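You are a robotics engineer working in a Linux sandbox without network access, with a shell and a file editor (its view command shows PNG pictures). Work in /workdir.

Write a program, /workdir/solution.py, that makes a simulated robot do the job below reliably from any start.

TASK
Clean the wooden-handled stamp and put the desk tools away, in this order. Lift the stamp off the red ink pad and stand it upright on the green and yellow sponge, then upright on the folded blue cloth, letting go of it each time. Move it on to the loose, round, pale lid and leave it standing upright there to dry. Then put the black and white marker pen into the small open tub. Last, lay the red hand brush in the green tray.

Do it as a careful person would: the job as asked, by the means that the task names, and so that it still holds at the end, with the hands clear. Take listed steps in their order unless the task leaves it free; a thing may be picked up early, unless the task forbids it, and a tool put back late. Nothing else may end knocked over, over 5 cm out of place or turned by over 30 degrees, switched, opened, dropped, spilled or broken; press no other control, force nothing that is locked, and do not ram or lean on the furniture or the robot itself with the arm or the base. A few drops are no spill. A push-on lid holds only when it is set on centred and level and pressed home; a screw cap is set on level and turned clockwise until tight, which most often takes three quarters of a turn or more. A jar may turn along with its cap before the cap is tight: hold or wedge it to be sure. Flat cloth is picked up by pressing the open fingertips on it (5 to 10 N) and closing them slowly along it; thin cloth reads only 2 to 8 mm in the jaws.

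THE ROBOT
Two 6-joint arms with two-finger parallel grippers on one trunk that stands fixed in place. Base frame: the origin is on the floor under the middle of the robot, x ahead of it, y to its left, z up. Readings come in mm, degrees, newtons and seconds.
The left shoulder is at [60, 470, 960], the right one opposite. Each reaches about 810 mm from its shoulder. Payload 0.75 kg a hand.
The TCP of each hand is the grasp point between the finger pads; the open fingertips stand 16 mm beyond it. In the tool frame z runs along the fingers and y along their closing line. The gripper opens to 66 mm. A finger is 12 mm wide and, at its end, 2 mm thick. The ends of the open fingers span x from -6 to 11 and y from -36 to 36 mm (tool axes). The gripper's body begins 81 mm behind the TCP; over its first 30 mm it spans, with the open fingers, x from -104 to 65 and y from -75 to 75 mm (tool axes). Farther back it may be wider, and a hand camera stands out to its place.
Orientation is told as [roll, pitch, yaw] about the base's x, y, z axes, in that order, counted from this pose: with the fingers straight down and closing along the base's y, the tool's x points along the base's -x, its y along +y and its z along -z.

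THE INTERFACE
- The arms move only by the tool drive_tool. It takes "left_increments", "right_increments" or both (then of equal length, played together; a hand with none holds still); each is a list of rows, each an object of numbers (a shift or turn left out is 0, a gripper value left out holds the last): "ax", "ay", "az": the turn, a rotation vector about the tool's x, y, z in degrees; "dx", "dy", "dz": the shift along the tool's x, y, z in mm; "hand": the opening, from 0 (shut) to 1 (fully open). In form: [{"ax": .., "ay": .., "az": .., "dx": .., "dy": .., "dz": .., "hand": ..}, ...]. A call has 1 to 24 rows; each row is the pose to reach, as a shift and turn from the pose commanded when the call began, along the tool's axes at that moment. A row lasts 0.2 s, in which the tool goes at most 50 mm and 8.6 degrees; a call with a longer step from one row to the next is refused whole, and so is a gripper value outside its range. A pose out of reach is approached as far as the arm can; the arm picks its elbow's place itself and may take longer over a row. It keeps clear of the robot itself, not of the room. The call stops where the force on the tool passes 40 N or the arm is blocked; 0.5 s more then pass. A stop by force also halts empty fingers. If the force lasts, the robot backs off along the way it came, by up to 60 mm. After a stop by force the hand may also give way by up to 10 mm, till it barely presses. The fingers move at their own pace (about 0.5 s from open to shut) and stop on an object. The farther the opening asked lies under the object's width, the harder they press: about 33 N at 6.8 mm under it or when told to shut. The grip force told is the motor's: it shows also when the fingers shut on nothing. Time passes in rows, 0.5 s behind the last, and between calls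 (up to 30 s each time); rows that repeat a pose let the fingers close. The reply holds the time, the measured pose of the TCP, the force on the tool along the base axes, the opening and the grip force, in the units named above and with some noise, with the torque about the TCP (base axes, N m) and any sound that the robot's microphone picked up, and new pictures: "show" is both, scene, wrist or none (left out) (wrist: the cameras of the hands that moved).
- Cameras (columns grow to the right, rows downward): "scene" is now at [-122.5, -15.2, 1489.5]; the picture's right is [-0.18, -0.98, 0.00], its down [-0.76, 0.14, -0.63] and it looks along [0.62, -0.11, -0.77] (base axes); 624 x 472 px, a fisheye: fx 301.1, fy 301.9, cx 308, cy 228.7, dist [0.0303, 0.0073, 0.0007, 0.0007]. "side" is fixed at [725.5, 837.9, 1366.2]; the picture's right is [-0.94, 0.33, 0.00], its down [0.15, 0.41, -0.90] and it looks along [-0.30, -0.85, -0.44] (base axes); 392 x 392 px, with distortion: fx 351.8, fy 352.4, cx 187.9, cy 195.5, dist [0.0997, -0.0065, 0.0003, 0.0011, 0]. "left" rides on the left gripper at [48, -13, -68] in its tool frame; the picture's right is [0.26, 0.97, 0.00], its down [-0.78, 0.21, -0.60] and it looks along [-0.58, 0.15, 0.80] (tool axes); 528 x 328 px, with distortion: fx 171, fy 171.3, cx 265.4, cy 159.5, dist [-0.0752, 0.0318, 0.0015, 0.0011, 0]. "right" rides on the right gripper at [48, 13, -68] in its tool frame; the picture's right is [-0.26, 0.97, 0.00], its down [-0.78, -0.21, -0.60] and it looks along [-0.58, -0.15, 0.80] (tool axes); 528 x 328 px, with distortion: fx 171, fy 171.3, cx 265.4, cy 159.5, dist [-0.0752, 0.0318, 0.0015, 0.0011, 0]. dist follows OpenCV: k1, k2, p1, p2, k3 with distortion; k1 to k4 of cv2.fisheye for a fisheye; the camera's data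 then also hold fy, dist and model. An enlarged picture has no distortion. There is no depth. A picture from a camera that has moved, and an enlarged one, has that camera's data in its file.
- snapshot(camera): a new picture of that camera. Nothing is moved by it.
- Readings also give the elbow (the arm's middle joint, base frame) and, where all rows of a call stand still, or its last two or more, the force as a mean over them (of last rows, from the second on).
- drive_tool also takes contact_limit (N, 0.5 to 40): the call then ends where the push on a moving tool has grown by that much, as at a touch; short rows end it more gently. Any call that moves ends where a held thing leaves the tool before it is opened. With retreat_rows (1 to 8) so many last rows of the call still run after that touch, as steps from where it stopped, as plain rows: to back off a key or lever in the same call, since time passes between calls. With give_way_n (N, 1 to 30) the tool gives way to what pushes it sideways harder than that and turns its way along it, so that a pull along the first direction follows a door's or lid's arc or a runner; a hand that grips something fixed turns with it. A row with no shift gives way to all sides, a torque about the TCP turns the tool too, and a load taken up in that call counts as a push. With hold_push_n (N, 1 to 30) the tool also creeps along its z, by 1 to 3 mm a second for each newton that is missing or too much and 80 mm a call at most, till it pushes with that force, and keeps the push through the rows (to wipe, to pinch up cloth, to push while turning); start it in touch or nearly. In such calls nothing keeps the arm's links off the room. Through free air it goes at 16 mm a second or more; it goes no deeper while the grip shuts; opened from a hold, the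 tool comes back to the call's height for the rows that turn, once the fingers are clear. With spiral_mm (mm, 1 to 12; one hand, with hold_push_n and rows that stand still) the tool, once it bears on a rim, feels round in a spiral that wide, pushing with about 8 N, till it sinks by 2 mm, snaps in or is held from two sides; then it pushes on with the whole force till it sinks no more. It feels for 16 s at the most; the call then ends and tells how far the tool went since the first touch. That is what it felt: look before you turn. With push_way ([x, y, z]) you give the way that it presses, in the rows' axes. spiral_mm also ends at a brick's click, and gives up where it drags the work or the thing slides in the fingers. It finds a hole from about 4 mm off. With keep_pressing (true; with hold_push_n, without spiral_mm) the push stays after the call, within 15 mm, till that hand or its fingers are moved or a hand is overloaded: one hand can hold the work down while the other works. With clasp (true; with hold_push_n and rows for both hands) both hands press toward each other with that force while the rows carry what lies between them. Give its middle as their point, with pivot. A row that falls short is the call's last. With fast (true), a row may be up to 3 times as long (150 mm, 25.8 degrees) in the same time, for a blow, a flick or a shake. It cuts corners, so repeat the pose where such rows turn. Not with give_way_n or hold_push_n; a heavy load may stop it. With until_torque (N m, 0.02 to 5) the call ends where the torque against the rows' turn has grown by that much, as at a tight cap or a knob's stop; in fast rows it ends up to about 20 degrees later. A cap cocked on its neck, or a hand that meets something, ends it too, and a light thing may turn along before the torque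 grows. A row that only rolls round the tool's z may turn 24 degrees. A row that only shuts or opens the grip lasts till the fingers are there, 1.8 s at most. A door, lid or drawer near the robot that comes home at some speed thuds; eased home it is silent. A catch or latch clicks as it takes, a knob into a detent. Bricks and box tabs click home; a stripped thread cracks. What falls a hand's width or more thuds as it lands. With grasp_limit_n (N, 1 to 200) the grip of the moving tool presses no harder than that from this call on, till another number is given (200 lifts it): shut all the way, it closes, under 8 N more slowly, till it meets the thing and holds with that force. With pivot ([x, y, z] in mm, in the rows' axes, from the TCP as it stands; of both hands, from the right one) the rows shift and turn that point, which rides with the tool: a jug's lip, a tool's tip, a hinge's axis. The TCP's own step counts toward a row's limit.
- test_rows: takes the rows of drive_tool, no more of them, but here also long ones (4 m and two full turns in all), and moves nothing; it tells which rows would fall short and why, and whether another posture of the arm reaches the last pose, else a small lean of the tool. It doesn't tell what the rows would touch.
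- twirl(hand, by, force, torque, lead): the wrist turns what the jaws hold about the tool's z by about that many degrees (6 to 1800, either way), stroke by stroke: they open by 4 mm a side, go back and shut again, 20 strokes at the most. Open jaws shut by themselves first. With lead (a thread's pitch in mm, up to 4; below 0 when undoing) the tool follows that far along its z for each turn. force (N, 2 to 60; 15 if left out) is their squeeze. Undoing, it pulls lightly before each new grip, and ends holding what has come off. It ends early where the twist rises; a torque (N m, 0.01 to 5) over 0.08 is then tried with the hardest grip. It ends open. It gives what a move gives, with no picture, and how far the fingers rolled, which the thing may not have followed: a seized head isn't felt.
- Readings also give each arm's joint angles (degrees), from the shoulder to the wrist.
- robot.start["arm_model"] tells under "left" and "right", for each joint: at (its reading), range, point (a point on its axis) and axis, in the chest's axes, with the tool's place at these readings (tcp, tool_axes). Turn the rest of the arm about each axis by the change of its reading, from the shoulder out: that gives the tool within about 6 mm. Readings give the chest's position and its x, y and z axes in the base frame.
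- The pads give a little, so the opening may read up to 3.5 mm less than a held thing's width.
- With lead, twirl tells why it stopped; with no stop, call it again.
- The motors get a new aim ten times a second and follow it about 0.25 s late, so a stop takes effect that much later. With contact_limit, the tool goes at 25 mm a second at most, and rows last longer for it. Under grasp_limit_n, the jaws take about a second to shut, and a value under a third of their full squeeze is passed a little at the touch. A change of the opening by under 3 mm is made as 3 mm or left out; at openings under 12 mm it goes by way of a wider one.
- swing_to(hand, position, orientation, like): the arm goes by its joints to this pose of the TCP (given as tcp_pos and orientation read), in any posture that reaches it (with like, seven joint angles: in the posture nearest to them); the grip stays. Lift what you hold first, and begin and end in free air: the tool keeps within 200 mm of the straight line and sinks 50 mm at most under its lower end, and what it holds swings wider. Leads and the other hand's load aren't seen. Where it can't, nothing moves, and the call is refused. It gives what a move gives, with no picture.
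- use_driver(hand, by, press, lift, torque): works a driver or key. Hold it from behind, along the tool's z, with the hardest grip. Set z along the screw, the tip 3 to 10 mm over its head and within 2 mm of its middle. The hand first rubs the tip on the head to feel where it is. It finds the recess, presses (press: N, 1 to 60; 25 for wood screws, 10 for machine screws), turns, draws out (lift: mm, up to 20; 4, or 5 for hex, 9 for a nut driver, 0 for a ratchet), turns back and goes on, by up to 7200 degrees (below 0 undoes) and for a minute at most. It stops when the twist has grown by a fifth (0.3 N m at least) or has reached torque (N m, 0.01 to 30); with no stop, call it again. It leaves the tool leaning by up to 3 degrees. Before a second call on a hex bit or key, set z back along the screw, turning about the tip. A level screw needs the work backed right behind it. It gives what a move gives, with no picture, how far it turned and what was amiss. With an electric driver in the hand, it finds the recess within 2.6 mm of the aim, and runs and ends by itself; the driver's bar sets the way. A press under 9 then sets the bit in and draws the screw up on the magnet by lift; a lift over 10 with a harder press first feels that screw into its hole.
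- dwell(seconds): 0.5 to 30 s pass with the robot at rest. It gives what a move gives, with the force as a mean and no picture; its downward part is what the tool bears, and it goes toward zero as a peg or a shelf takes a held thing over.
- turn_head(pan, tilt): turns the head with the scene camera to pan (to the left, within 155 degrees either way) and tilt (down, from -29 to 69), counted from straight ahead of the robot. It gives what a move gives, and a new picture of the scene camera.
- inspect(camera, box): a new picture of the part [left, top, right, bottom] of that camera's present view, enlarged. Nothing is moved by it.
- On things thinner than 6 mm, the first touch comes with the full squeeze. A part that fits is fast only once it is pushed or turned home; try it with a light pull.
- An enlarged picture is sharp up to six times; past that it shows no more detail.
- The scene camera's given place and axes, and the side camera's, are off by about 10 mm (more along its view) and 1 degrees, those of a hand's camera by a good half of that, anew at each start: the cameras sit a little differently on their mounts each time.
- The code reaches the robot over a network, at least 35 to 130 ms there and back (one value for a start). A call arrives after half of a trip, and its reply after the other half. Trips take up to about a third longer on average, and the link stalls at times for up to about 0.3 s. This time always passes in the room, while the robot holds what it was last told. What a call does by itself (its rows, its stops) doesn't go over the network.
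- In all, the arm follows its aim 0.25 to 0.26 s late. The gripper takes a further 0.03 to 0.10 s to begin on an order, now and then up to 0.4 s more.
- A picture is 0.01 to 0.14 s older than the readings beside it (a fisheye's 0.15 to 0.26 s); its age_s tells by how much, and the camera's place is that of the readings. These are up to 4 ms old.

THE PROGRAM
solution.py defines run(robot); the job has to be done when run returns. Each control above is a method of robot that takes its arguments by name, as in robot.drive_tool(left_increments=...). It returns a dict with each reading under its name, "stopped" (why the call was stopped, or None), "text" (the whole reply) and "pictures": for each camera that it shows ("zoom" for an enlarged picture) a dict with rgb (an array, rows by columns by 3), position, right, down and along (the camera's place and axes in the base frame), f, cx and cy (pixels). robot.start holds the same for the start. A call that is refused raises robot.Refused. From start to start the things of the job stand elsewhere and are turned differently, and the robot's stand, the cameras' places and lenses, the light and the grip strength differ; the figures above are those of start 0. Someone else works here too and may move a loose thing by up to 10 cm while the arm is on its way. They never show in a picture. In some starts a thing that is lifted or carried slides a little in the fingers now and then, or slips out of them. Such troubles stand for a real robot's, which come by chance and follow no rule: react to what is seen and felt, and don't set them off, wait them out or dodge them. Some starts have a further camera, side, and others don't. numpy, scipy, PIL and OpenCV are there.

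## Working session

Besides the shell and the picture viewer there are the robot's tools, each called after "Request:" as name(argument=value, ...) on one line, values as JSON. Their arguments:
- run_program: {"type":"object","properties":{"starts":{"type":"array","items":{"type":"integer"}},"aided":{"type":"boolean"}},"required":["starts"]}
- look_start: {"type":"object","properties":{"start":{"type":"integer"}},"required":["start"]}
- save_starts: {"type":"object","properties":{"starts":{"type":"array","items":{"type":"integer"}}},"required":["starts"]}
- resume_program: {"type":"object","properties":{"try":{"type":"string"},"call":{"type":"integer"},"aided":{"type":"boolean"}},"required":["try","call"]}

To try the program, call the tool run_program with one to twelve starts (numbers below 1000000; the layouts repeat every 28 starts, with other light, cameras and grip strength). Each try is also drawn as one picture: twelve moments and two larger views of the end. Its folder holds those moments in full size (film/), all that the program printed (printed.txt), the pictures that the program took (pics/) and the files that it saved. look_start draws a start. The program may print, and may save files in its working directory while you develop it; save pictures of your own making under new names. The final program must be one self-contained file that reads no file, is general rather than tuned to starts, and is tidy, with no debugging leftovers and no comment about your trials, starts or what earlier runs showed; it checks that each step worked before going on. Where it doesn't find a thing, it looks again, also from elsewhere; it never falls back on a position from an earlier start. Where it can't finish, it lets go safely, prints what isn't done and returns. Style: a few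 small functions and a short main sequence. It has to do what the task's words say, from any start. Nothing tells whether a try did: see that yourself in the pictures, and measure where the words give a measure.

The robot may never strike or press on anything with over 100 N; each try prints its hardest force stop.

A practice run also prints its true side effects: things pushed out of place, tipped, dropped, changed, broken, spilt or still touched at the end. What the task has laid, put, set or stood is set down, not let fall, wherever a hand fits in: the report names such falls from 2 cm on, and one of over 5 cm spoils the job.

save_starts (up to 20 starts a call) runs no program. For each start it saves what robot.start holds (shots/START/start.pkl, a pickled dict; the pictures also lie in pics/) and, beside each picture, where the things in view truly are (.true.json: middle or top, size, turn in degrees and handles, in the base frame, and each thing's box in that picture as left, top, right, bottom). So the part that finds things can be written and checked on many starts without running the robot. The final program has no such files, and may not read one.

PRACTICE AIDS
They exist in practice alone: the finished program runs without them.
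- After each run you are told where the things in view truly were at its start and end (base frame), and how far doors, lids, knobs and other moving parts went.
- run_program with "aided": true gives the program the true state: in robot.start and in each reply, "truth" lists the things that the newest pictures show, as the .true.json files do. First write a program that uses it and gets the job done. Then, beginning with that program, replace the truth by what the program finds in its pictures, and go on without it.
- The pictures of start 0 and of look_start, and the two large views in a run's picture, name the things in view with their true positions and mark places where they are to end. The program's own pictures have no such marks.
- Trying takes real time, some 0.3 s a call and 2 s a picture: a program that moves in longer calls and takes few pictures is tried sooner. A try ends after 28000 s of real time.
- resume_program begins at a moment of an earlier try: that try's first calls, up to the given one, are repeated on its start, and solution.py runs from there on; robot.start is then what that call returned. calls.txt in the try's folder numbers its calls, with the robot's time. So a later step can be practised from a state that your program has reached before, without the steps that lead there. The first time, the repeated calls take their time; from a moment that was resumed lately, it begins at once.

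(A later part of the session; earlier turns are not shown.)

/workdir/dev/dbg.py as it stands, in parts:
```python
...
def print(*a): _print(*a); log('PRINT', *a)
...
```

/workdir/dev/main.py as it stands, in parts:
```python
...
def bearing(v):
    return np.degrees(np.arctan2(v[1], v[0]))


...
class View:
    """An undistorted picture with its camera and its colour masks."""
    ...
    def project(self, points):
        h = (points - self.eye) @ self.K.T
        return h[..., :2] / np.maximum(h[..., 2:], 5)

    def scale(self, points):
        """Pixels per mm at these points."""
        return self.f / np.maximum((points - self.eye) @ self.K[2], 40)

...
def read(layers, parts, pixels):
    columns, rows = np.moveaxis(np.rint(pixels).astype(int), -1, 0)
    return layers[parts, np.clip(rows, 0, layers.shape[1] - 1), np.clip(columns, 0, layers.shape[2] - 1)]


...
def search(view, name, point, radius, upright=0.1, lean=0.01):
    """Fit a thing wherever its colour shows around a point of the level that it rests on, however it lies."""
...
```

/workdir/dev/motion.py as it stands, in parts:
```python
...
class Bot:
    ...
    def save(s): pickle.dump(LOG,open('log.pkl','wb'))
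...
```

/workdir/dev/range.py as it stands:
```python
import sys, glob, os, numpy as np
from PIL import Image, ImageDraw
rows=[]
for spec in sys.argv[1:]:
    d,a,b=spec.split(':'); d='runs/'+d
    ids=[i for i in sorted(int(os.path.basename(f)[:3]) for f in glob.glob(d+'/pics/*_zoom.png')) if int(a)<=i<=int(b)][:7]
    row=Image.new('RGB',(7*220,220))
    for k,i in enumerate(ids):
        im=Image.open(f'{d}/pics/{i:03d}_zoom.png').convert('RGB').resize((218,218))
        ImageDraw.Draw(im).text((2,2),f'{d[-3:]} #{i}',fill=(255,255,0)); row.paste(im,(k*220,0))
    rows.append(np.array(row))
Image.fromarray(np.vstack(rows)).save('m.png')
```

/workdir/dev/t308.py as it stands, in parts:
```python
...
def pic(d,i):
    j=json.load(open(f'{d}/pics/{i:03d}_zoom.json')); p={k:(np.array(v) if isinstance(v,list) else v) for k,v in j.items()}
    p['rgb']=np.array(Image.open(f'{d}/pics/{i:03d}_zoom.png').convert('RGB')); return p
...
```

Request:
run_program(starts=[336,364,310,311,312,313,314,315,316,317])

```text
start 336: the program ran to its end; ended at 286 s after 218 calls; force stops 0; side effects: none; picture: runs/043_start336/film.png
truly, at the start (base frame, mm): rubber stamp middle [424.0, 299.0, 913.0], turned -90.0 degrees; sponge middle [625.0, 342.0, 876.0]; folded cleaning cloth middle [732.0, 168.0, 870.0], turned -83.0 degrees; lid middle [440.0, 139.0, 865.0], turned -90.0 degrees; marker pen middle [421.0, 17.0, 869.0], turned -161.0 degrees; tub top [557.0, 36.0, 864.0], turned -102.0 degrees; hand brush middle [459.0, -280.0, 899.0], turned -99.0 degrees; display tray top [639.0, -253.0, 864.0], turned -94.0 degrees; ink pad middle [460.0, 299.0, 868.0], turned -90.0 degrees; small bowl cover tub middle [557.0, 36.0, 894.0], turned -102.0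 degrees
truly, at the end (base frame, mm): rubber stamp middle [439.0, 137.0, 908.0], turned -105.0 degrees; sponge middle [625.0, 342.0, 876.0]; folded cleaning cloth middle [732.0, 169.0, 870.0], turned -83.0 degrees; lid middle [441.0, 138.0, 865.0], turned -90.0 degrees; marker pen middle [560.0, 18.0, 918.0], turned -58.0 degrees; tub top [557.0, 37.0, 864.0], turned -101.0 degrees; hand brush middle [617.0, -236.0, 903.0], turned -95.0 degrees; display tray top [639.0, -253.0, 864.0], turned -94.0 degrees; delivery note middle [570.0, 499.0, 860.0], turned -90.0 degrees; ink pad middle [460.0, 298.0, 868.0], turned -90.0 degrees
truly, parts that move: top bench drawer slides from 0 (shut) to 400 (open) mm: 0 at the start, 0 to 0 on the way, 0 at the end; front carton flap turns from 0 (shut) to 150 (open) degrees: 128 at the start, 128 to 128 on the way, 128 at the end; kitchen scale tare button slides from 0 (shut) to 2 (open) mm: -0 at the start, -0 to -0 on the way, -0 at the end; clear key slides from 0 (shut) to 4 (open) mm: -0 at the start, -0 to -0 on the way, -0 at the end; left carton flap turns from 0 (shut) to 150 (open) degrees: 108 at the start, 108 to 108 on the way, 108 at the end; right carton flap turns from 0 (shut) to 150 (open) degrees: 112 at the start, 112 to 112 on the way, 112 at the end; back carton flap turns from 0 (shut) to 150 (open) degrees: 102 at the start, 102 to 102 on the way, 102 at the end; right cupboard door turns from 0 (shut) to 105 (open) degrees: 0 at the start, 0 to 0 on the way, 0 at the end
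The stamp is on the sponge.
The stamp is on the cloth.
The stamp is on the lid.
pen to tub: the pen is not where it was
pen to tub: the pen is not where it was
The pen is in the tub.
The brush is in the tray.
Done.

start 364: the program ran to its end; ended at 235 s after 178 calls; force stops 0; side effects: none; picture: runs/043_start364/film.png
truly, at the start (base frame, mm): rubber stamp middle [424.0, 299.0, 913.0], turned -90.0 degrees; sponge middle [625.0, 342.0, 876.0]; folded cleaning cloth middle [732.0, 168.0, 870.0], turned -83.0 degrees; lid middle [440.0, 139.0, 865.0], turned -90.0 degrees; marker pen middle [421.0, 17.0, 869.0], turned -161.0 degrees; tub top [557.0, 36.0, 864.0], turned -102.0 degrees; hand brush middle [459.0, -280.0, 899.0], turned -99.0 degrees; display tray top [639.0, -253.0, 864.0], turned -94.0 degrees; ink pad middle [460.0, 299.0, 868.0], turned -90.0 degrees; small bowl cover tub middle [557.0, 36.0, 894.0], turned -102.0 degrees
truly, at the end (base frame, mm): rubber stamp middle [443.0, 135.0, 908.0], turned -106.0 degrees; sponge middle [624.0, 342.0, 876.0]; folded cleaning cloth middle [732.0, 167.0, 870.0], turned -83.0 degrees; lid middle [440.0, 139.0, 865.0], turned -90.0 degrees; marker pen middle [556.0, 17.0, 918.0], turned -75.0 degrees; tub top [557.0, 36.0, 864.0], turned -100.0 degrees; hand brush middle [619.0, -237.0, 903.0], turned -93.0 degrees; display tray top [639.0, -253.0, 864.0], turned -94.0 degrees; delivery note middle [570.0, 499.0, 860.0], turned -90.0 degrees; ink pad middle [458.0, 298.0, 868.0], turned -90.0 degrees
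truly, parts that move: top bench drawer slides from 0 (shut) to 400 (open) mm: 0 at the start, 0 to 0 on the way, 0 at the end; front carton flap turns from 0 (shut) to 150 (open) degrees: 128 at the start, 128 to 128 on the way, 128 at the end; kitchen scale tare button slides from 0 (shut) to 2 (open) mm: -0 at the start, -0 to -0 on the way, -0 at the end; clear key slides from 0 (shut) to 4 (open) mm: -0 at the start, -0 to -0 on the way, -0 at the end; left carton flap turns from 0 (shut) to 150 (open) degrees: 108 at the start, 108 to 108 on the way, 108 at the end; right carton flap turns from 0 (shut) to 150 (open) degrees: 112 at the start, 112 to 112 on the way, 112 at the end; back carton flap turns from 0 (shut) to 150 (open) degrees: 102 at the start, 102 to 102 on the way, 102 at the end; right cupboard door turns from 0 (shut) to 105 (open) degrees: 0 at the start, 0 to 0 on the way, 0 at the end
The stamp is on the sponge.
The stamp is on the cloth.
The stamp is on the lid.
The pen is in the tub.
The brush is in the tray.
Done.

start 310: the program ran to its end; ended at 348 s after 220 calls; force stops 0; side effects: marker is still touched; picture: runs/043_start310/film.png
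truly, at the start (base frame, mm): rubber stamp middle [274.0, 88.0, 913.0], turned -90.0 degrees; sponge middle [521.0, 146.0, 876.0]; folded cleaning cloth middle [548.0, -30.0, 870.0], turned 97.0 degrees; lid middle [290.0, -72.0, 865.0], turned -90.0 degrees; marker pen middle [219.0, -340.0, 869.0], turned -91.0 degrees; tub top [440.0, -272.0, 864.0], turned -80.0 degrees; hand brush middle [280.0, -411.0, 899.0], turned -90.0 degrees; display tray top [418.0, -567.0, 864.0], turned 84.0 degrees; small bowl cover tub middle [440.0, -272.0, 894.0], turned -80.0 degrees; delivery note middle [420.0, 288.0, 860.0], turned -90.0 degrees; kitchen scale middle [555.0, 463.0, 869.0], turned 0.0 degrees; empty label core middle [530.0, 268.0, 891.0], turned -90.0 degrees; display tray middle [418.0, -567.0, 880.0], turned 84.0 degrees
truly, at the end (base frame, mm): rubber stamp middle [294.0, -70.0, 908.0], turned -52.0 degrees; sponge middle [520.0, 146.0, 876.0]; folded cleaning cloth middle [549.0, -31.0, 870.0], turned 99.0 degrees; lid middle [291.0, -70.0, 865.0], turned -90.0 degrees; marker pen middle [170.0, -334.0, 841.0], turned -100.0 degrees; tub top [440.0, -272.0, 864.0], turned -80.0 degrees; hand brush middle [280.0, -412.0, 899.0], turned -90.0 degrees; display tray top [418.0, -567.0, 864.0], turned 84.0 degrees; kitchen scale middle [555.0, 463.0, 869.0], turned 0.0 degrees; delivery note middle [420.0, 288.0, 860.0], turned -90.0 degrees; empty label core middle [530.0, 268.0, 891.0], turned -90.0 degrees
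truly, parts that move: kitchen scale tare button slides from 0 (shut) to 2 (open) mm: -0 at the start, -0 to -0 on the way, -0 at the end; top bench drawer slides from 0 (shut) to 400 (open) mm: 0 at the start, 0 to 0 on the way, 0 at the end; front carton flap turns from 0 (shut) to 150 (open) degrees: 128 at the start, 128 to 128 on the way, 128 at the end; clear key slides from 0 (shut) to 4 (open) mm: -0 at the start, -0 to -0 on the way, -0 at the end; left carton flap turns from 0 (shut) to 150 (open) degrees: 108 at the start, 108 to 108 on the way, 108 at the end; print key slides from 0 (shut) to 4 (open) mm: -0 at the start, -0 to -0 on the way, -0 at the end; station power switch turns from -12 (shut) to 12 (open) degrees: 12 at the start, 12 to 12 on the way, 12 at the end; right carton flap turns from 0 (shut) to 150 (open) degrees: 112 at the start, 112 to 112 on the way, 112 at the end
The stamp is on the sponge.
The stamp is on the cloth.
The stamp is on the lid.
pen to tub: the pen is not in the hand
pen to tub: the pen is not in the hand
pen to tub: the pen is nowhere to be seen
pen to tub: the pen is nowhere to be seen
pen to tub: the pen is nowhere to be seen
pen to tub: the pen is nowhere to be seen
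Not done: pen to tub, brush to tray

start 311: the program ran to its end; ended at 241 s after 189 calls; force stops 0; side effects: none; picture: runs/043_start311/film.png
truly, at the start (base frame, mm): rubber stamp middle [274.0, 105.0, 913.0], turned -90.0 degrees; sponge middle [567.0, 187.0, 876.0]; folded cleaning cloth middle [569.0, -5.0, 870.0], turned -47.0 degrees; lid middle [290.0, -55.0, 865.0], turned -90.0 degrees; marker pen middle [268.0, -188.0, 869.0], turned 21.0 degrees; tub top [539.0, -206.0, 864.0], turned -124.0 degrees; hand brush middle [251.0, -505.0, 899.0], turned 79.0 degrees; display tray top [455.0, -497.0, 864.0], turned 99.0 degrees; ink pad middle [310.0, 105.0, 868.0], turned -90.0 degrees; small bowl cover tub middle [539.0, -206.0, 894.0], turned -124.0 degrees; display tray middle [455.0, -497.0, 880.0], turned 99.0 degrees; delivery note middle [420.0, 305.0, 860.0], turned -90.0 degrees; empty label core middle [530.0, 285.0, 891.0], turned -90.0 degrees; front carton flap middle [694.0, 55.0, 1007.0], turned to 128.0 degrees (shut 0.0, open 150.0)
truly, at the end (base frame, mm): rubber stamp middle [292.0, -55.0, 908.0], turned -97.0 degrees; sponge middle [563.0, 189.0, 876.0]; folded cleaning cloth middle [568.0, -5.0, 870.0], turned -47.0 degrees; lid middle [291.0, -53.0, 865.0], turned -90.0 degrees; marker pen middle [557.0, -196.0, 918.0], turned 44.0 degrees; tub top [541.0, -204.0, 864.0], turned -125.0 degrees; hand brush middle [464.0, -521.0, 903.0], turned 96.0 degrees; display tray top [455.0, -497.0, 864.0], turned 99.0 degrees; kitchen scale middle [555.0, 480.0, 869.0], turned 0.0 degrees; delivery note middle [420.0, 305.0, 860.0], turned -90.0 degrees; empty label core middle [530.0, 285.0, 891.0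], turned -90.0 degrees
truly, parts that move: front carton flap turns from 0 (shut) to 150 (open) degrees: 128 at the start, 128 to 128 on the way, 128 at the end; kitchen scale tare button slides from 0 (shut) to 2 (open) mm: -0 at the start, -0 to -0 on the way, -0 at the end; top bench drawer slides from 0 (shut) to 400 (open) mm: 0 at the start, 0 to 0 on the way, 0 at the end; left carton flap turns from 0 (shut) to 150 (open) degrees: 108 at the start, 108 to 108 on the way, 108 at the end; clear key slides from 0 (shut) to 4 (open) mm: -0 at the start, -0 to -0 on the way, -0 at the end; station power switch turns from -12 (shut) to 12 (open) degrees: 12 at the start, 12 to 12 on the way, 12 at the end; print key slides from 0 (shut) to 4 (open) mm: -0 at the start, -0 to -0 on the way, -0 at the end; right carton flap turns from 0 (shut) to 150 (open) degrees: 112 at the start, 112 to 112 on the way, 112 at the end
The stamp is on the sponge.
The stamp is on the cloth.
The stamp is on the lid.
The pen is in the tub.
The brush is in the tray.
Done.

start 312: the program ran to its end; ended at 275 s after 192 calls; force stops 0; side effects: none; picture: runs/043_start312/film.png
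truly, at the start (base frame, mm): rubber stamp middle [274.0, 108.0, 913.0], turned -90.0 degrees; sponge middle [570.0, 175.0, 876.0]; folded cleaning cloth middle [506.0, -25.0, 870.0], turned -85.0 degrees; lid middle [290.0, -52.0, 865.0], turned -90.0 degrees; marker pen middle [277.0, -178.0, 869.0], turned -31.0 degrees; tub top [436.0, -198.0, 864.0], turned -66.0 degrees; hand brush middle [241.0, -438.0, 899.0], turned 87.0 degrees; display tray top [445.0, -435.0, 864.0], turned -92.0 degrees; small bowl cover tub middle [436.0, -198.0, 894.0], turned -66.0 degrees; display tray middle [445.0, -435.0, 880.0], turned -92.0 degrees; delivery note middle [420.0, 308.0, 860.0], turned -90.0 degrees; kitchen scale middle [555.0, 483.0, 869.0], turned 0.0 degrees; empty label core middle [530.0, 288.0, 891.0], turned -90.0 degrees; kitchen scale tare button middle [610.0, 397.0, 879.0], slid to -0.0 (shut 0.0, open 2.0)
truly, at the end (base frame, mm): rubber stamp middle [290.0, -50.0, 908.0], turned -63.0 degrees; sponge middle [570.0, 175.0, 876.0]; folded cleaning cloth middle [506.0, -26.0, 870.0], turned -85.0 degrees; lid middle [291.0, -51.0, 865.0], turned -90.0 degrees; marker pen middle [445.0, -177.0, 917.0], turned -112.0 degrees; tub top [440.0, -194.0, 864.0], turned -66.0 degrees; hand brush middle [451.0, -451.0, 903.0], turned 89.0 degrees; display tray top [445.0, -435.0, 864.0], turned -92.0 degrees; kitchen scale middle [555.0, 483.0, 869.0], turned 0.0 degrees; delivery note middle [420.0, 308.0, 860.0], turned -90.0 degrees; empty label core middle [530.0, 288.0, 891.0], turned -90.0 degrees; kitchen scale tare button middle [610.0, 397.0, 879.0], slid to -0.0 (shut 0.0, open 2.0)
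truly, parts that move: kitchen scale tare button slides from 0 (shut) to 2 (open) mm: -0 at the start, -0 to -0 on the way, -0 at the end; top bench drawer slides from 0 (shut) to 400 (open) mm: 0 at the start, 0 to 0 on the way, 0 at the end; front carton flap turns from 0 (shut) to 150 (open) degrees: 128 at the start, 128 to 128 on the way, 128 at the end; clear key slides from 0 (shut) to 4 (open) mm: -0 at the start, -0 to -0 on the way, -0 at the end; left carton flap turns from 0 (shut) to 150 (open) degrees: 108 at the start, 108 to 108 on the way, 108 at the end; print key slides from 0 (shut) to 4 (open) mm: -0 at the start, -0 to -0 on the way, -0 at the end; station power switch turns from -12 (shut) to 12 (open) degrees: 12 at the start, 12 to 12 on the way, 12 at the end; right carton flap turns from 0 (shut) to 150 (open) degrees: 112 at the start, 112 to 112 on the way, 112 at the end
The stamp is on the sponge.
The stamp is on the cloth.
The stamp is on the lid.
pen to tub: the pen is not where it was
The pen is in the tub.
The brush is in the tray.
Done.

start 313: the program ran to its end; ended at 231 s after 168 calls; force stops 0; side effects: none; picture: runs/043_start313/film.png
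truly, at the start (base frame, mm): rubber stamp middle [324.0, 124.0, 913.0], turned -90.0 degrees; sponge middle [514.0, 187.0, 876.0]; folded cleaning cloth middle [612.0, -5.0, 870.0], turned -142.0 degrees; lid middle [340.0, -36.0, 865.0], turned -90.0 degrees; marker pen middle [330.0, -291.0, 869.0], turned 85.0 degrees; tub top [416.0, -190.0, 864.0], turned -47.0 degrees; hand brush middle [271.0, -384.0, 899.0], turned -93.0 degrees; display tray top [478.0, -564.0, 864.0], turned 113.0 degrees; small bowl cover tub middle [416.0, -190.0, 894.0], turned -47.0 degrees; delivery note middle [470.0, 324.0, 860.0], turned -90.0 degrees; kitchen scale middle [605.0, 499.0, 869.0], turned 0.0 degrees; empty label core middle [580.0, 304.0, 891.0], turned -90.0 degrees; kitchen scale tare button middle [660.0, 413.0, 879.0], slid to -0.0 (shut 0.0, open 2.0); print key middle [743.0, 362.0, 901.0], slid to -0.0 (shut 0.0, open 4.0); display tray middle [478.0, -564.0, 880.0], turned 113.0 degrees; top bench drawer middle [481.0, 302.0, 728.0], slid to 0.0 (shut 0.0, open 400.0)
truly, at the end (base frame, mm): rubber stamp middle [351.0, -37.0, 908.0], turned -67.0 degrees; sponge middle [514.0, 187.0, 876.0]; folded cleaning cloth middle [611.0, -5.0, 870.0], turned -142.0 degrees; lid middle [340.0, -34.0, 865.0], turned -90.0 degrees; marker pen middle [426.0, -174.0, 918.0], turned 61.0 degrees; tub top [418.0, -189.0, 864.0], turned -49.0 degrees; hand brush middle [487.0, -558.0, 903.0], turned -69.0 degrees; display tray top [478.0, -564.0, 864.0], turned 113.0 degrees; delivery note middle [470.0, 324.0, 860.0], turned -90.0 degrees; kitchen scale middle [605.0, 499.0, 869.0], turned 0.0 degrees
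truly, parts that move: kitchen scale tare button slides from 0 (shut) to 2 (open) mm: -0 at the start, -0 to -0 on the way, -0 at the end; print key slides from 0 (shut) to 4 (open) mm: -0 at the start, -0 to -0 on the way, -0 at the end; top bench drawer slides from 0 (shut) to 400 (open) mm: 0 at the start, 0 to 0 on the way, 0 at the end; front carton flap turns from 0 (shut) to 150 (open) degrees: 128 at the start, 128 to 128 on the way, 128 at the end; clear key slides from 0 (shut) to 4 (open) mm: -0 at the start, -0 to -0 on the way, -0 at the end; station power switch turns from -12 (shut) to 12 (open) degrees: 12 at the start, 12 to 12 on the way, 12 at the end; right carton flap turns from 0 (shut) to 150 (open) degrees: 112 at the start, 112 to 112 on the way, 112 at the end; left carton flap turns from 0 (shut) to 150 (open) degrees: 108 at the start, 108 to 108 on the way, 108 at the end
The stamp is on the sponge.
The stamp is on the cloth.
The stamp is on the lid.
The pen is in the tub.
The brush is in the tray.
Done.

start 314: the program ran to its end; ended at 278 s after 209 calls; force stops 0; side effects: none; picture: runs/043_start314/film.png
truly, at the start (base frame, mm): rubber stamp middle [242.0, 180.0, 913.0], turned -90.0 degrees; sponge middle [296.0, 299.0, 876.0]; folded cleaning cloth middle [486.0, 140.0, 870.0], turned -51.0 degrees; lid middle [258.0, 20.0, 865.0], turned -90.0 degrees; marker pen middle [242.0, -175.0, 869.0], turned 73.0 degrees; tub top [343.0, -143.0, 864.0], turned -149.0 degrees; hand brush middle [227.0, -413.0, 899.0], turned -86.0 degrees; display tray top [502.0, -310.0, 864.0], turned -178.0 degrees; small bowl cover tub middle [343.0, -143.0, 894.0], turned -149.0 degrees; ink pad middle [278.0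, 180.0, 868.0], turned -90.0 degrees; display tray middle [502.0, -310.0, 880.0], turned -178.0 degrees; delivery note middle [388.0, 380.0, 860.0], turned -90.0 degrees; empty label core middle [498.0, 360.0, 891.0], turned -90.0 degrees; front carton flap middle [694.0, 5.0, 1007.0], turned to 128.0 degrees (shut 0.0, open 150.0)
truly, at the end (base frame, mm): rubber stamp middle [264.0, 16.0, 908.0], turned -103.0 degrees; sponge middle [295.0, 300.0, 876.0]; folded cleaning cloth middle [486.0, 140.0, 870.0], turned -51.0 degrees; lid middle [258.0, 21.0, 865.0], turned -90.0 degrees; marker pen middle [348.0, -126.0, 919.0], turned 75.0 degrees; tub top [344.0, -141.0, 864.0], turned -148.0 degrees; hand brush middle [501.0, -323.0, 903.0], turned 0.0 degrees; display tray top [502.0, -310.0, 864.0], turned -178.0 degrees; delivery note middle [388.0, 380.0, 860.0], turned -90.0 degrees; kitchen scale middle [523.0, 555.0, 869.0], turned 0.0 degrees; empty label core middle [498.0, 360.0, 891.0], turned -90.0 degrees
truly, parts that move: front carton flap turns from 0 (shut) to 150 (open) degrees: 128 at the start, 128 to 128 on the way, 128 at the end; kitchen scale tare button slides from 0 (shut) to 2 (open) mm: -0 at the start, -0 to -0 on the way, -0 at the end; top bench drawer slides from 0 (shut) to 400 (open) mm: 0 at the start, 0 to 0 on the way, 0 at the end; clear key slides from 0 (shut) to 4 (open) mm: -0 at the start, -0 to -0 on the way, -0 at the end; print key slides from 0 (shut) to 4 (open) mm: -0 at the start, -0 to -0 on the way, -0 at the end; station power switch turns from -12 (shut) to 12 (open) degrees: 12 at the start, 12 to 12 on the way, 12 at the end; left carton flap turns from 0 (shut) to 150 (open) degrees: 108 at the start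, 108 to 108 on the way, 108 at the end; left cupboard door turns from 0 (shut) to 105 (open) degrees: 0 at the start, 0 to 0 on the way, 0 at the end
The stamp is on the sponge.
The stamp is on the cloth.
The stamp is on the lid.
pen to tub: the pen is not in the hand
The pen is in the tub.
The brush is in the tray.
Done.

start 315: the program ran to its end; ended at 232 s after 182 calls; force stops 0; side effects: none; picture: runs/043_start315/film.png
truly, at the start (base frame, mm): rubber stamp middle [274.0, 21.0, 913.0], turned -90.0 degrees; sponge middle [573.0, 89.0, 876.0]; folded cleaning cloth middle [460.0, -109.0, 870.0], turned 0.0 degrees; lid middle [290.0, -139.0, 865.0], turned -90.0 degrees; marker pen middle [315.0, -267.0, 869.0], turned 177.0 degrees; tub top [501.0, -279.0, 864.0], turned -10.0 degrees; hand brush middle [282.0, -572.0, 899.0], turned 83.0 degrees; display tray top [505.0, -551.0, 864.0], turned 84.0 degrees; kitchen scale middle [555.0, 396.0, 869.0], turned 0.0 degrees; delivery note middle [420.0, 221.0, 860.0], turned -90.0 degrees; small bowl cover tub middle [501.0, -279.0, 894.0], turned -10.0 degrees; display tray middle [505.0, -551.0, 880.0], turned 84.0 degrees; empty label core middle [530.0, 201.0, 891.0], turned -90.0 degrees; kitchen scale tare button middle [610.0, 310.0, 879.0], slid to -0.0 (shut 0.0, open 2.0)
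truly, at the end (base frame, mm): rubber stamp middle [289.0, -136.0, 908.0], turned -61.0 degrees; sponge middle [573.0, 89.0, 876.0]; folded cleaning cloth middle [459.0, -108.0, 870.0], turned 0.0 degrees; lid middle [291.0, -137.0, 865.0], turned -90.0 degrees; marker pen middle [503.0, -259.0, 918.0], turned -110.0 degrees; tub top [501.0, -276.0, 864.0], turned -10.0 degrees; hand brush middle [514.0, -568.0, 903.0], turned 84.0 degrees; display tray top [505.0, -551.0, 864.0], turned 85.0 degrees; kitchen scale middle [555.0, 396.0, 869.0], turned 0.0 degrees
truly, parts that move: kitchen scale tare button slides from 0 (shut) to 2 (open) mm: -0 at the start, -0 to -0 on the way, -0 at the end; top bench drawer slides from 0 (shut) to 400 (open) mm: 0 at the start, 0 to 0 on the way, 0 at the end; front carton flap turns from 0 (shut) to 150 (open) degrees: 128 at the start, 128 to 128 on the way, 128 at the end; left carton flap turns from 0 (shut) to 150 (open) degrees: 108 at the start, 108 to 108 on the way, 108 at the end; clear key slides from 0 (shut) to 4 (open) mm: -0 at the start, -0 to -0 on the way, -0 at the end; print key slides from 0 (shut) to 4 (open) mm: -0 at the start, -0 to -0 on the way, -0 at the end; right carton flap turns from 0 (shut) to 150 (open) degrees: 112 at the start, 112 to 112 on the way, 112 at the end; right cupboard door turns from 0 (shut) to 105 (open) degrees: 0 at the start, 0 to 0 on the way, 0 at the end
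The stamp is on the sponge.
The stamp is on the cloth.
The stamp is on the lid.
The pen is in the tub.
The brush is in the tray.
Done.

start 316: the program ran to its end; ended at 228 s after 172 calls; force stops 0; side effects: none; picture: runs/043_start316/film.png
truly, at the start (base frame, mm): rubber stamp middle [424.0, 296.0, 913.0], turned -90.0 degrees; sponge middle [735.0, 362.0, 876.0]; folded cleaning cloth middle [666.0, 156.0, 870.0], turned 133.0 degrees; lid middle [440.0, 136.0, 865.0], turned -90.0 degrees; marker pen middle [381.0, -114.0, 869.0], turned 92.0 degrees; tub top [428.0, 21.0, 864.0], turned 112.0 degrees; hand brush middle [383.0, -387.0, 899.0], turned 79.0 degrees; display tray top [619.0, -284.0, 864.0], turned -83.0 degrees; small bowl cover tub middle [428.0, 21.0, 894.0], turned 112.0 degrees; ink pad middle [460.0, 296.0, 868.0], turned -90.0 degrees
truly, at the end (base frame, mm): rubber stamp middle [443.0, 133.0, 908.0], turned -106.0 degrees; sponge middle [734.0, 361.0, 876.0]; folded cleaning cloth middle [666.0, 156.0, 870.0], turned 134.0 degrees; lid middle [441.0, 136.0, 865.0], turned -90.0 degrees; marker pen middle [436.0, 38.0, 918.0], turned 82.0 degrees; tub top [428.0, 22.0, 864.0], turned 112.0 degrees; hand brush middle [592.0, -302.0, 903.0], turned 99.0 degrees; display tray top [619.0, -284.0, 864.0], turned -83.0 degrees; delivery note middle [570.0, 496.0, 860.0], turned -90.0 degrees; ink pad middle [461.0, 298.0, 868.0], turned -90.0 degrees
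truly, parts that move: top bench drawer slides from 0 (shut) to 400 (open) mm: 0 at the start, 0 to 0 on the way, 0 at the end; front carton flap turns from 0 (shut) to 150 (open) degrees: 128 at the start, 128 to 128 on the way, 128 at the end; left carton flap turns from 0 (shut) to 150 (open) degrees: 108 at the start, 108 to 108 on the way, 108 at the end; clear key slides from 0 (shut) to 4 (open) mm: -0 at the start, -0 to -0 on the way, -0 at the end; kitchen scale tare button slides from 0 (shut) to 2 (open) mm: -0 at the start, -0 to -0 on the way, -0 at the end; print key slides from 0 (shut) to 4 (open) mm: -0 at the start, -0 to -0 on the way, -0 at the end; station power switch turns from -12 (shut) to 12 (open) degrees: 12 at the start, 12 to 12 on the way, 12 at the end; right carton flap turns from 0 (shut) to 150 (open) degrees: 112 at the start, 112 to 112 on the way, 112 at the end
The stamp is on the sponge.
The stamp is on the cloth.
The stamp is on the lid.
The pen is in the tub.
The brush is in the tray.
Done.

start 317: the program ran to its end; ended at 270 s after 214 calls; force stops 0; side effects: none; picture: runs/043_start317/film.png
truly, at the start (base frame, mm): rubber stamp middle [274.0, 104.0, 913.0], turned -90.0 degrees; sponge middle [550.0, 203.0, 876.0]; folded cleaning cloth middle [540.0, -52.0, 870.0], turned -84.0 degrees; lid middle [290.0, -56.0, 865.0], turned -90.0 degrees; marker pen middle [270.0, -189.0, 869.0], turned -25.0 degrees; tub top [467.0, -256.0, 864.0], turned -15.0 degrees; hand brush middle [260.0, -563.0, 899.0], turned 99.0 degrees; display tray top [460.0, -530.0, 864.0], turned 105.0 degrees; small bowl cover tub middle [467.0, -256.0, 894.0], turned -15.0 degrees; kitchen scale middle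 [555.0, 479.0, 869.0], turned 0.0 degrees; delivery note middle [420.0, 304.0, 860.0], turned -90.0 degrees; empty label core middle [530.0, 284.0, 891.0], turned -90.0 degrees; kitchen scale tare button middle [610.0, 393.0, 879.0], slid to -0.0 (shut 0.0, open 2.0); display tray middle [460.0, -530.0, 880.0], turned 105.0 degrees; print key middle [693.0, 362.0, 901.0], slid to -0.0 (shut 0.0, open 4.0); clear key middle [693.0, 304.0, 901.0], slid to -0.0 (shut 0.0, open 4.0)
truly, at the end (base frame, mm): rubber stamp middle [297.0, -54.0, 908.0], turned -63.0 degrees; sponge middle [549.0, 204.0, 876.0]; folded cleaning cloth middle [540.0, -53.0, 870.0], turned -84.0 degrees; lid middle [290.0, -56.0, 865.0], turned -90.0 degrees; marker pen middle [475.0, -239.0, 919.0], turned 54.0 degrees; tub top [470.0, -256.0, 864.0], turned -16.0 degrees; hand brush middle [475.0, -551.0, 903.0], turned 106.0 degrees; display tray top [460.0, -530.0, 864.0], turned 105.0 degrees; kitchen scale middle [555.0, 479.0, 869.0], turned 0.0 degrees; delivery note middle [420.0, 304.0, 860.0], turned -90.0 degrees; empty label core middle [530.0, 284.0, 891.0], turned -90.0 degrees; kitchen scale tare button middle [610.0, 393.0, 879.0], slid to -0.0 (shut 0.0, open 2.0)
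truly, parts that move: kitchen scale tare button slides from 0 (shut) to 2 (open) mm: -0 at the start, -0 to -0 on the way, -0 at the end; print key slides from 0 (shut) to 4 (open) mm: -0 at the start, -0 to -0 on the way, -0 at the end; clear key slides from 0 (shut) to 4 (open) mm: -0 at the start, -0 to -0 on the way, -0 at the end; top bench drawer slides from 0 (shut) to 400 (open) mm: 0 at the start, 0 to 0 on the way, 0 at the end; front carton flap turns from 0 (shut) to 150 (open) degrees: 128 at the start, 128 to 128 on the way, 128 at the end; left carton flap turns from 0 (shut) to 150 (open) degrees: 108 at the start, 108 to 108 on the way, 108 at the end; station power switch turns from -12 (shut) to 12 (open) degrees: 12 at the start, 12 to 12 on the way, 12 at the end; right carton flap turns from 0 (shut) to 150 (open) degrees: 112 at the start, 112 to 112 on the way, 112 at the end
The stamp is on the sponge.
The stamp is on the cloth.
The stamp is on the lid.
pen to tub: the pen is not where it was
The pen is in the tub.
The brush is in the tray.
Done.
```

```bash
cd /workdir; awk '{printf "%s:%s%s ", $1,$2,substr($4,1,1)}' runs/043_start310/calls.txt | cut -c 900-1750; echo; ls runs/043_start310/pics | grep png | tr -d '_zom.png' | tr '\n' ' '; python3 dev/range.py 043_start310:122:160 043_start310:156:200
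```

```text
100:130.1i 101:130.2i 102:130.4i 103:130.5i 104:133.6d 105:134.9d 106:135.0i 107:136.7d 108:136.8i 109:138.1d 110:139.1d 111:142.1d 112:145.1d 113:148.0d 114:151.0d 115:152.0d 116:153.1d 117:155.2d 118:156.2d 119:157.4d 120:158.7d 121:160.7d 122:166.1d 123:168.5d 124:168.5i 125:168.7i 126:168.8i 127:169.0i 128:169.1i 129:169.1i 130:176.5d 131:177.3d 132:178.6d 133:178.7i 134:180.6d 135:180.6i 136:181.9d 137:182.8d 138:183.8d 139:186.8d 140:189.7d 141:192.7d 142:195.8d 143:196.8d 144:197.9d 145:200.0d 146:201.0d 147:203.0d 148:204.4d 149:206.0d 150:209.6d 151:209.6i 152:209.7i 153:209.9i 154:210.1i 155:210.2i 156:210.2i 157:216.0d 158:216.1i 159:218.7d 160:224.5d 161:227.9d 162:228.0i 163:233.4d 164:234.3d 165:239.1d 166:239.2i 167:243.4d 168:244.2i 169:244.3i 170:244.4i 171:244.6i 172:244.7i 173:244.7i 174:250.4d 175:250.4i 176:253.0d 177:

000left 000riht 000scee 000side 001 002 003scee 007 008 009 010 012 016 018 030 036 041 047 048 049 050 053 057 070 075 081 082 083 084 092 095 109 114 120 121 122 123 127 129 148 149 150 151 152 153 158 160 179 180 181 182 183 184 186 191 196 198 199 200 201 202 203 205 210 215 217 218 219 220 221 222 225 229 234 236 237 238 239 240 241 244 248 253 255 256 
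```

View /workdir/runs/043_start310/film.png

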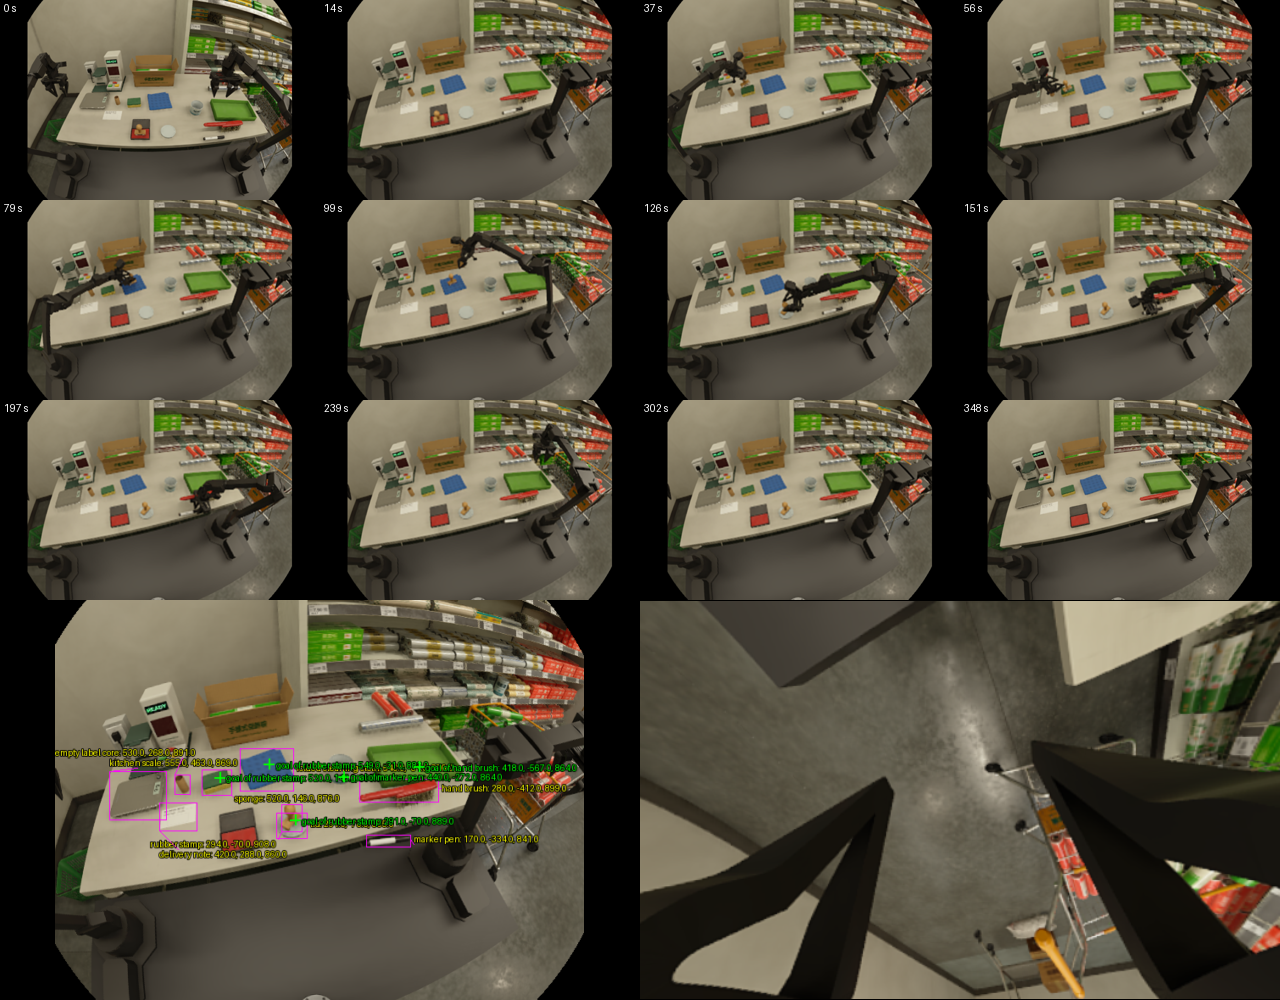

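```bash
cd /workdir; python3 - <<'E'
from PIL import Image, ImageDraw
ids=[123,127,129,153,158,160,179,184]
im=Image.new('RGB',(4*380,760))
for k,i in enumerate(ids):
    t=Image.open(f'runs/043_start310/pics/{i:03d}_zoom.png').convert('RGB').resize((378,378)); ImageDraw.Draw(t).text((2,2),f'#{i}',fill=(255,255,0)); im.paste(t,(k%4*380,k//4*380))
im.save('m.png')
E
```

```text
(no output)
```

View /workdir/m.png

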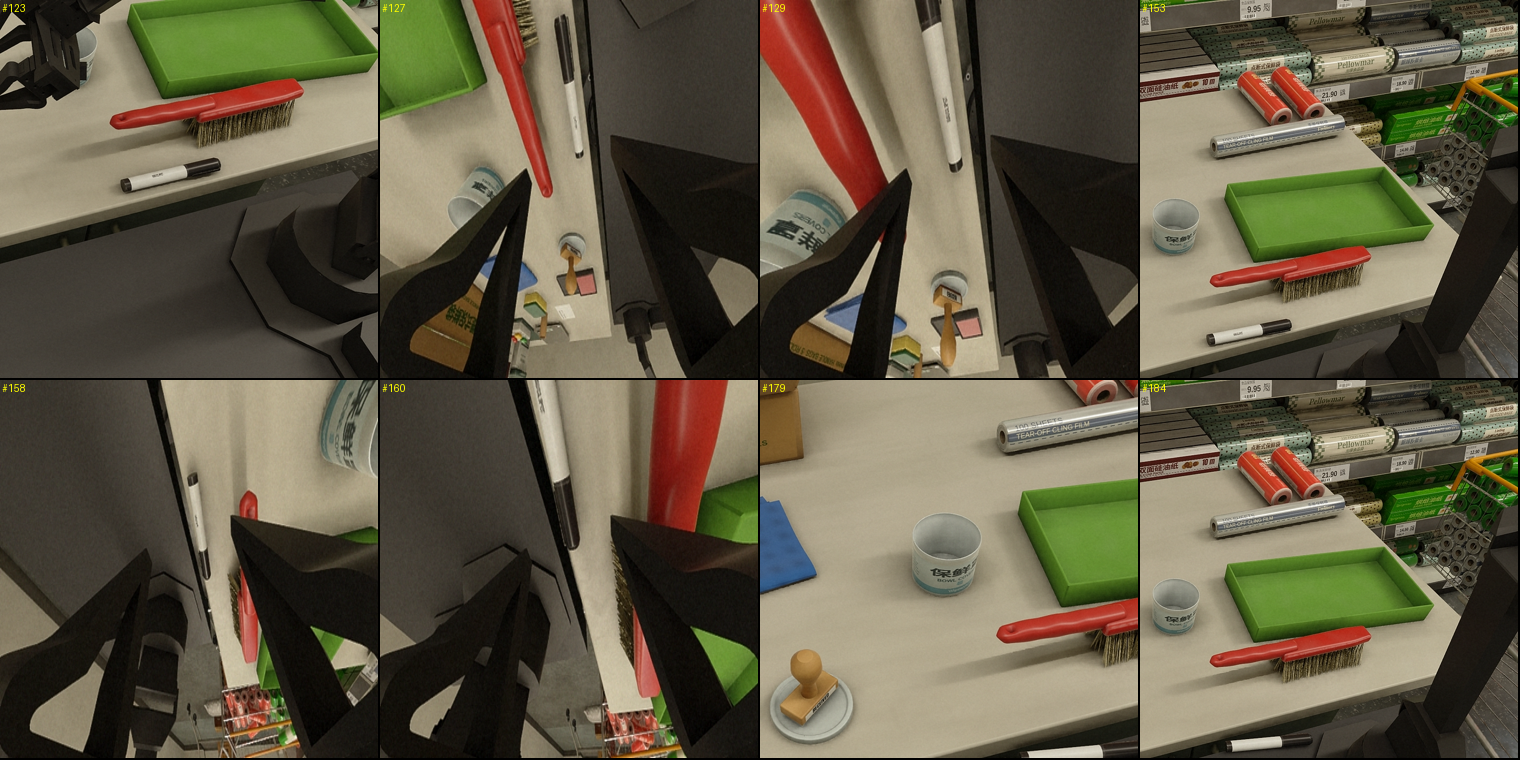

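```bash
cd /workdir; cat > solution.py <<'E'
def run(robot):
    s = robot.start
    print(s["time"], s["right_tcp_pos"], s["right_finger_gap"], s.get("stopped"), [l for l in s["text"].split("\n") if "sound" in l or "heard" in l or "left the" in l])
E
```

```text
(no output)
```

Request:
resume_program(try="043_start310", call=117)

```text
start 310: the program ran to its end; ended at 155 s after 0 calls; force stops 0; side effects: none; picture: runs/044_start310/film.png
truly, at the start (base frame, mm): rubber stamp middle [274.0, 88.0, 913.0], turned -90.0 degrees; sponge middle [521.0, 146.0, 876.0]; folded cleaning cloth middle [548.0, -30.0, 870.0], turned 97.0 degrees; lid middle [290.0, -72.0, 865.0], turned -90.0 degrees; marker pen middle [219.0, -340.0, 869.0], turned -91.0 degrees; tub top [440.0, -272.0, 864.0], turned -80.0 degrees; hand brush middle [280.0, -411.0, 899.0], turned -90.0 degrees; display tray top [418.0, -567.0, 864.0], turned 84.0 degrees; small bowl cover tub middle [440.0, -272.0, 894.0], turned -80.0 degrees; delivery note middle [420.0, 288.0, 860.0], turned -90.0 degrees; kitchen scale middle [555.0, 463.0, 869.0], turned 0.0 degrees; empty label core middle [530.0, 268.0, 891.0], turned -90.0 degrees; display tray middle [418.0, -567.0, 880.0], turned 84.0 degrees
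truly, at the end (base frame, mm): rubber stamp middle [294.0, -70.0, 908.0], turned -52.0 degrees; sponge middle [520.0, 146.0, 876.0]; folded cleaning cloth middle [549.0, -31.0, 870.0], turned 99.0 degrees; lid middle [291.0, -70.0, 865.0], turned -90.0 degrees; marker pen middle [213.0, -317.0, 869.0], turned -93.0 degrees; tub top [440.0, -272.0, 864.0], turned -80.0 degrees; hand brush middle [280.0, -412.0, 899.0], turned -90.0 degrees; display tray top [418.0, -567.0, 864.0], turned 84.0 degrees; small bowl cover tub middle [440.0, -272.0, 894.0], turned -80.0 degrees; display tray middle [418.0, -567.0, 880.0], turned 84.0 degrees; kitchen scale middle [555.0, 463.0, 869.0], turned 0.0 degrees; delivery note middle [420.0, 288.0, 860.0], turned -90.0 degrees; ink pad middle [310.0, 88.0, 868.0], turned -90.0 degrees; empty label core middle [530.0, 268.0, 891.0], turned -90.0 degrees
truly, parts that move: top bench drawer slides from 0 (shut) to 400 (open) mm: 0 at the start, 0 to 0 on the way, 0 at the end; front carton flap turns from 0 (shut) to 150 (open) degrees: 128 at the start, 128 to 128 on the way, 128 at the end; clear key slides from 0 (shut) to 4 (open) mm: -0 at the start, -0 to -0 on the way, -0 at the end; left carton flap turns from 0 (shut) to 150 (open) degrees: 108 at the start, 108 to 108 on the way, 108 at the end; print key slides from 0 (shut) to 4 (open) mm: -0 at the start, -0 to -0 on the way, -0 at the end; station power switch turns from -12 (shut) to 12 (open) degrees: 12 at the start, 12 to 12 on the way, 12 at the end; right carton flap turns from 0 (shut) to 150 (open) degrees: 112 at the start, 112 to 112 on the way, 112 at the end; right cupboard door turns from 0 (shut) to 105 (open) degrees: 0 at the start, 0 to 0 on the way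, 0 at the end
155.2 [222.4, -296.3, 1003.1] 0.0 stopped in row 5 (right hand): the held thing left the tool; the commanded pose is now the measured one ['stopped in row 5 (right hand): the held thing left the tool; the commanded pose is now the measured one']
```

Request:
resume_program(try="043_start310", call=144)

```text
start 310: the program ran to its end; ended at 198 s after 0 calls; force stops 0; side effects: marker is still touched; picture: runs/045_start310/film.png
truly, at the start (base frame, mm): rubber stamp middle [274.0, 88.0, 913.0], turned -90.0 degrees; sponge middle [521.0, 146.0, 876.0]; folded cleaning cloth middle [548.0, -30.0, 870.0], turned 97.0 degrees; lid middle [290.0, -72.0, 865.0], turned -90.0 degrees; marker pen middle [219.0, -340.0, 869.0], turned -91.0 degrees; tub top [440.0, -272.0, 864.0], turned -80.0 degrees; hand brush middle [280.0, -411.0, 899.0], turned -90.0 degrees; display tray top [418.0, -567.0, 864.0], turned 84.0 degrees; small bowl cover tub middle [440.0, -272.0, 894.0], turned -80.0 degrees; delivery note middle [420.0, 288.0, 860.0], turned -90.0 degrees; kitchen scale middle [555.0, 463.0, 869.0], turned 0.0 degrees; empty label core middle [530.0, 268.0, 891.0], turned -90.0 degrees; display tray middle [418.0, -567.0, 880.0], turned 84.0 degrees
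truly, at the end (base frame, mm): rubber stamp middle [294.0, -70.0, 908.0], turned -52.0 degrees; sponge middle [520.0, 146.0, 876.0]; folded cleaning cloth middle [549.0, -31.0, 870.0], turned 99.0 degrees; lid middle [291.0, -70.0, 865.0], turned -90.0 degrees; marker pen middle [213.0, -317.0, 869.0], turned -92.0 degrees; tub top [440.0, -272.0, 864.0], turned -80.0 degrees; hand brush middle [280.0, -412.0, 899.0], turned -90.0 degrees; display tray top [418.0, -567.0, 864.0], turned 84.0 degrees; small bowl cover tub middle [440.0, -272.0, 894.0], turned -80.0 degrees; display tray middle [418.0, -567.0, 880.0], turned 84.0 degrees; kitchen scale middle [555.0, 463.0, 869.0], turned 0.0 degrees; right cupboard door middle [244.0, -391.0, 469.0], turned to 0.0 degrees (shut 0.0, open 105.0); delivery note middle [420.0, 288.0, 860.0], turned -90.0 degrees; empty label core middle [530.0, 268.0, 891.0], turned -90.0 degrees
truly, parts that move: right cupboard door turns from 0 (shut) to 105 (open) degrees: 0 at the start, 0 to 0 on the way, 0 at the end
197.9 [212.4, -366.7, 876.2] 19.1 None []
```

Request:
resume_program(try="043_start310", call=145)

```text
start 310: the program ran to its end; ended at 200 s after 0 calls; force stops 0; side effects: marker is still touched; picture: runs/046_start310/film.png
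truly, at the start (base frame, mm): rubber stamp middle [274.0, 88.0, 913.0], turned -90.0 degrees; sponge middle [521.0, 146.0, 876.0]; folded cleaning cloth middle [548.0, -30.0, 870.0], turned 97.0 degrees; lid middle [290.0, -72.0, 865.0], turned -90.0 degrees; marker pen middle [219.0, -340.0, 869.0], turned -91.0 degrees; tub top [440.0, -272.0, 864.0], turned -80.0 degrees; hand brush middle [280.0, -411.0, 899.0], turned -90.0 degrees; display tray top [418.0, -567.0, 864.0], turned 84.0 degrees; small bowl cover tub middle [440.0, -272.0, 894.0], turned -80.0 degrees; delivery note middle [420.0, 288.0, 860.0], turned -90.0 degrees; kitchen scale middle [555.0, 463.0, 869.0], turned 0.0 degrees; empty label core middle [530.0, 268.0, 891.0], turned -90.0 degrees; display tray middle [418.0, -567.0, 880.0], turned 84.0 degrees
truly, at the end (base frame, mm): rubber stamp middle [294.0, -70.0, 908.0], turned -52.0 degrees; sponge middle [520.0, 146.0, 876.0]; folded cleaning cloth middle [549.0, -31.0, 870.0], turned 99.0 degrees; lid middle [291.0, -70.0, 865.0], turned -90.0 degrees; marker pen middle [209.0, -316.0, 1010.0], turned -91.0 degrees; tub top [440.0, -272.0, 864.0], turned -80.0 degrees; hand brush middle [280.0, -412.0, 899.0], turned -90.0 degrees; display tray top [418.0, -567.0, 864.0], turned 84.0 degrees; small bowl cover tub middle [440.0, -272.0, 894.0], turned -80.0 degrees; display tray middle [418.0, -567.0, 880.0], turned 84.0 degrees; kitchen scale middle [555.0, 463.0, 869.0], turned 0.0 degrees; delivery note middle [420.0, 288.0, 860.0], turned -90.0 degrees; empty label core middle [530.0, 268.0, 891.0], turned -90.0 degrees
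truly, parts that move: right cupboard door turns from 0 (shut) to 105 (open) degrees: 0 at the start, 0 to 0 on the way, 0 at the end
199.7 [211.4, -368.1, 1017.5] 19.0 None []
```

```bash
cd /workdir; cp dev/final_v10.py solution.py; grep -h -B3 -A3 "STOP" runs/03[345]*/dbg.txt | grep "STOP\|m#.*rise<pick\|m#.*go<pick" | grep -A1 STOP | sed -E 's/  +/ /g' | cut -c1-140 | head -24
```

```text
 STOP stopped in row 4 (left hand): the held thing left the tool; the commanded pose is now the measured one
 m#57 rise<pick l t=73 [ 639 360 1003] e [ 2.5 -1.7 -21.7] [0 2 0] F [-2 -1 1] gap 0.0 J [ 4 19 94 63 24 -74]
```

```bash
cd /workdir; cat > dev/t310.py <<'E'
exec(open('/workdir/dev/t308.py').read().split("d='/workdir")[0])
import cv2
tiles=[]; T=np.array([170,-334,841.])
for i in (183,184,191,196):
    P=pic('/workdir/runs/043_start310',i); v=S.View(P); out=f'{i}'
    for h in (860,832):
        sc,p=S.search(v,'pen',np.r_[T[:2],h],200); out+=f' | {h} {sc:.2f} {p and np.round(p.p)} {p and round(S.bearing(p.R[:,0]))}'
    print(out)
    c=v.project(T); r=int(110*v.scale(T))
    M=np.array([[180/r,0,180-c[0]*180/r],[0,180/r,180-c[1]*180/r]])
    a=cv2.warpAffine(P['rgb'],M,(360,360)); m=P['rgb']//2; m[v.masks['sooty']>0]=(90,0,90); m[v.masks['pale']>0]=(0,200,200); b=cv2.warpAffine(m,M,(360,360),flags=cv2.INTER_NEAREST)
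    tiles.append(np.vstack([np.uint8(255*(a/255.)**0.6),b]))
Image.fromarray(np.hstack(tiles)).save('/workdir/m.png')
E
python3 dev/t310.py
```

```text
183 | 860 0.38 [ 167. -273.  860.] 80 | 832 0.39 [ 173. -326.  832.] -99
184 | 860 0.40 [ 167. -274.  860.] 80 | 832 0.38 [ 181. -284.  832.] 80
191 | 860 0.00 None None | 832 0.00 None None
196 | 860 0.00 None None | 832 0.00 None None
```

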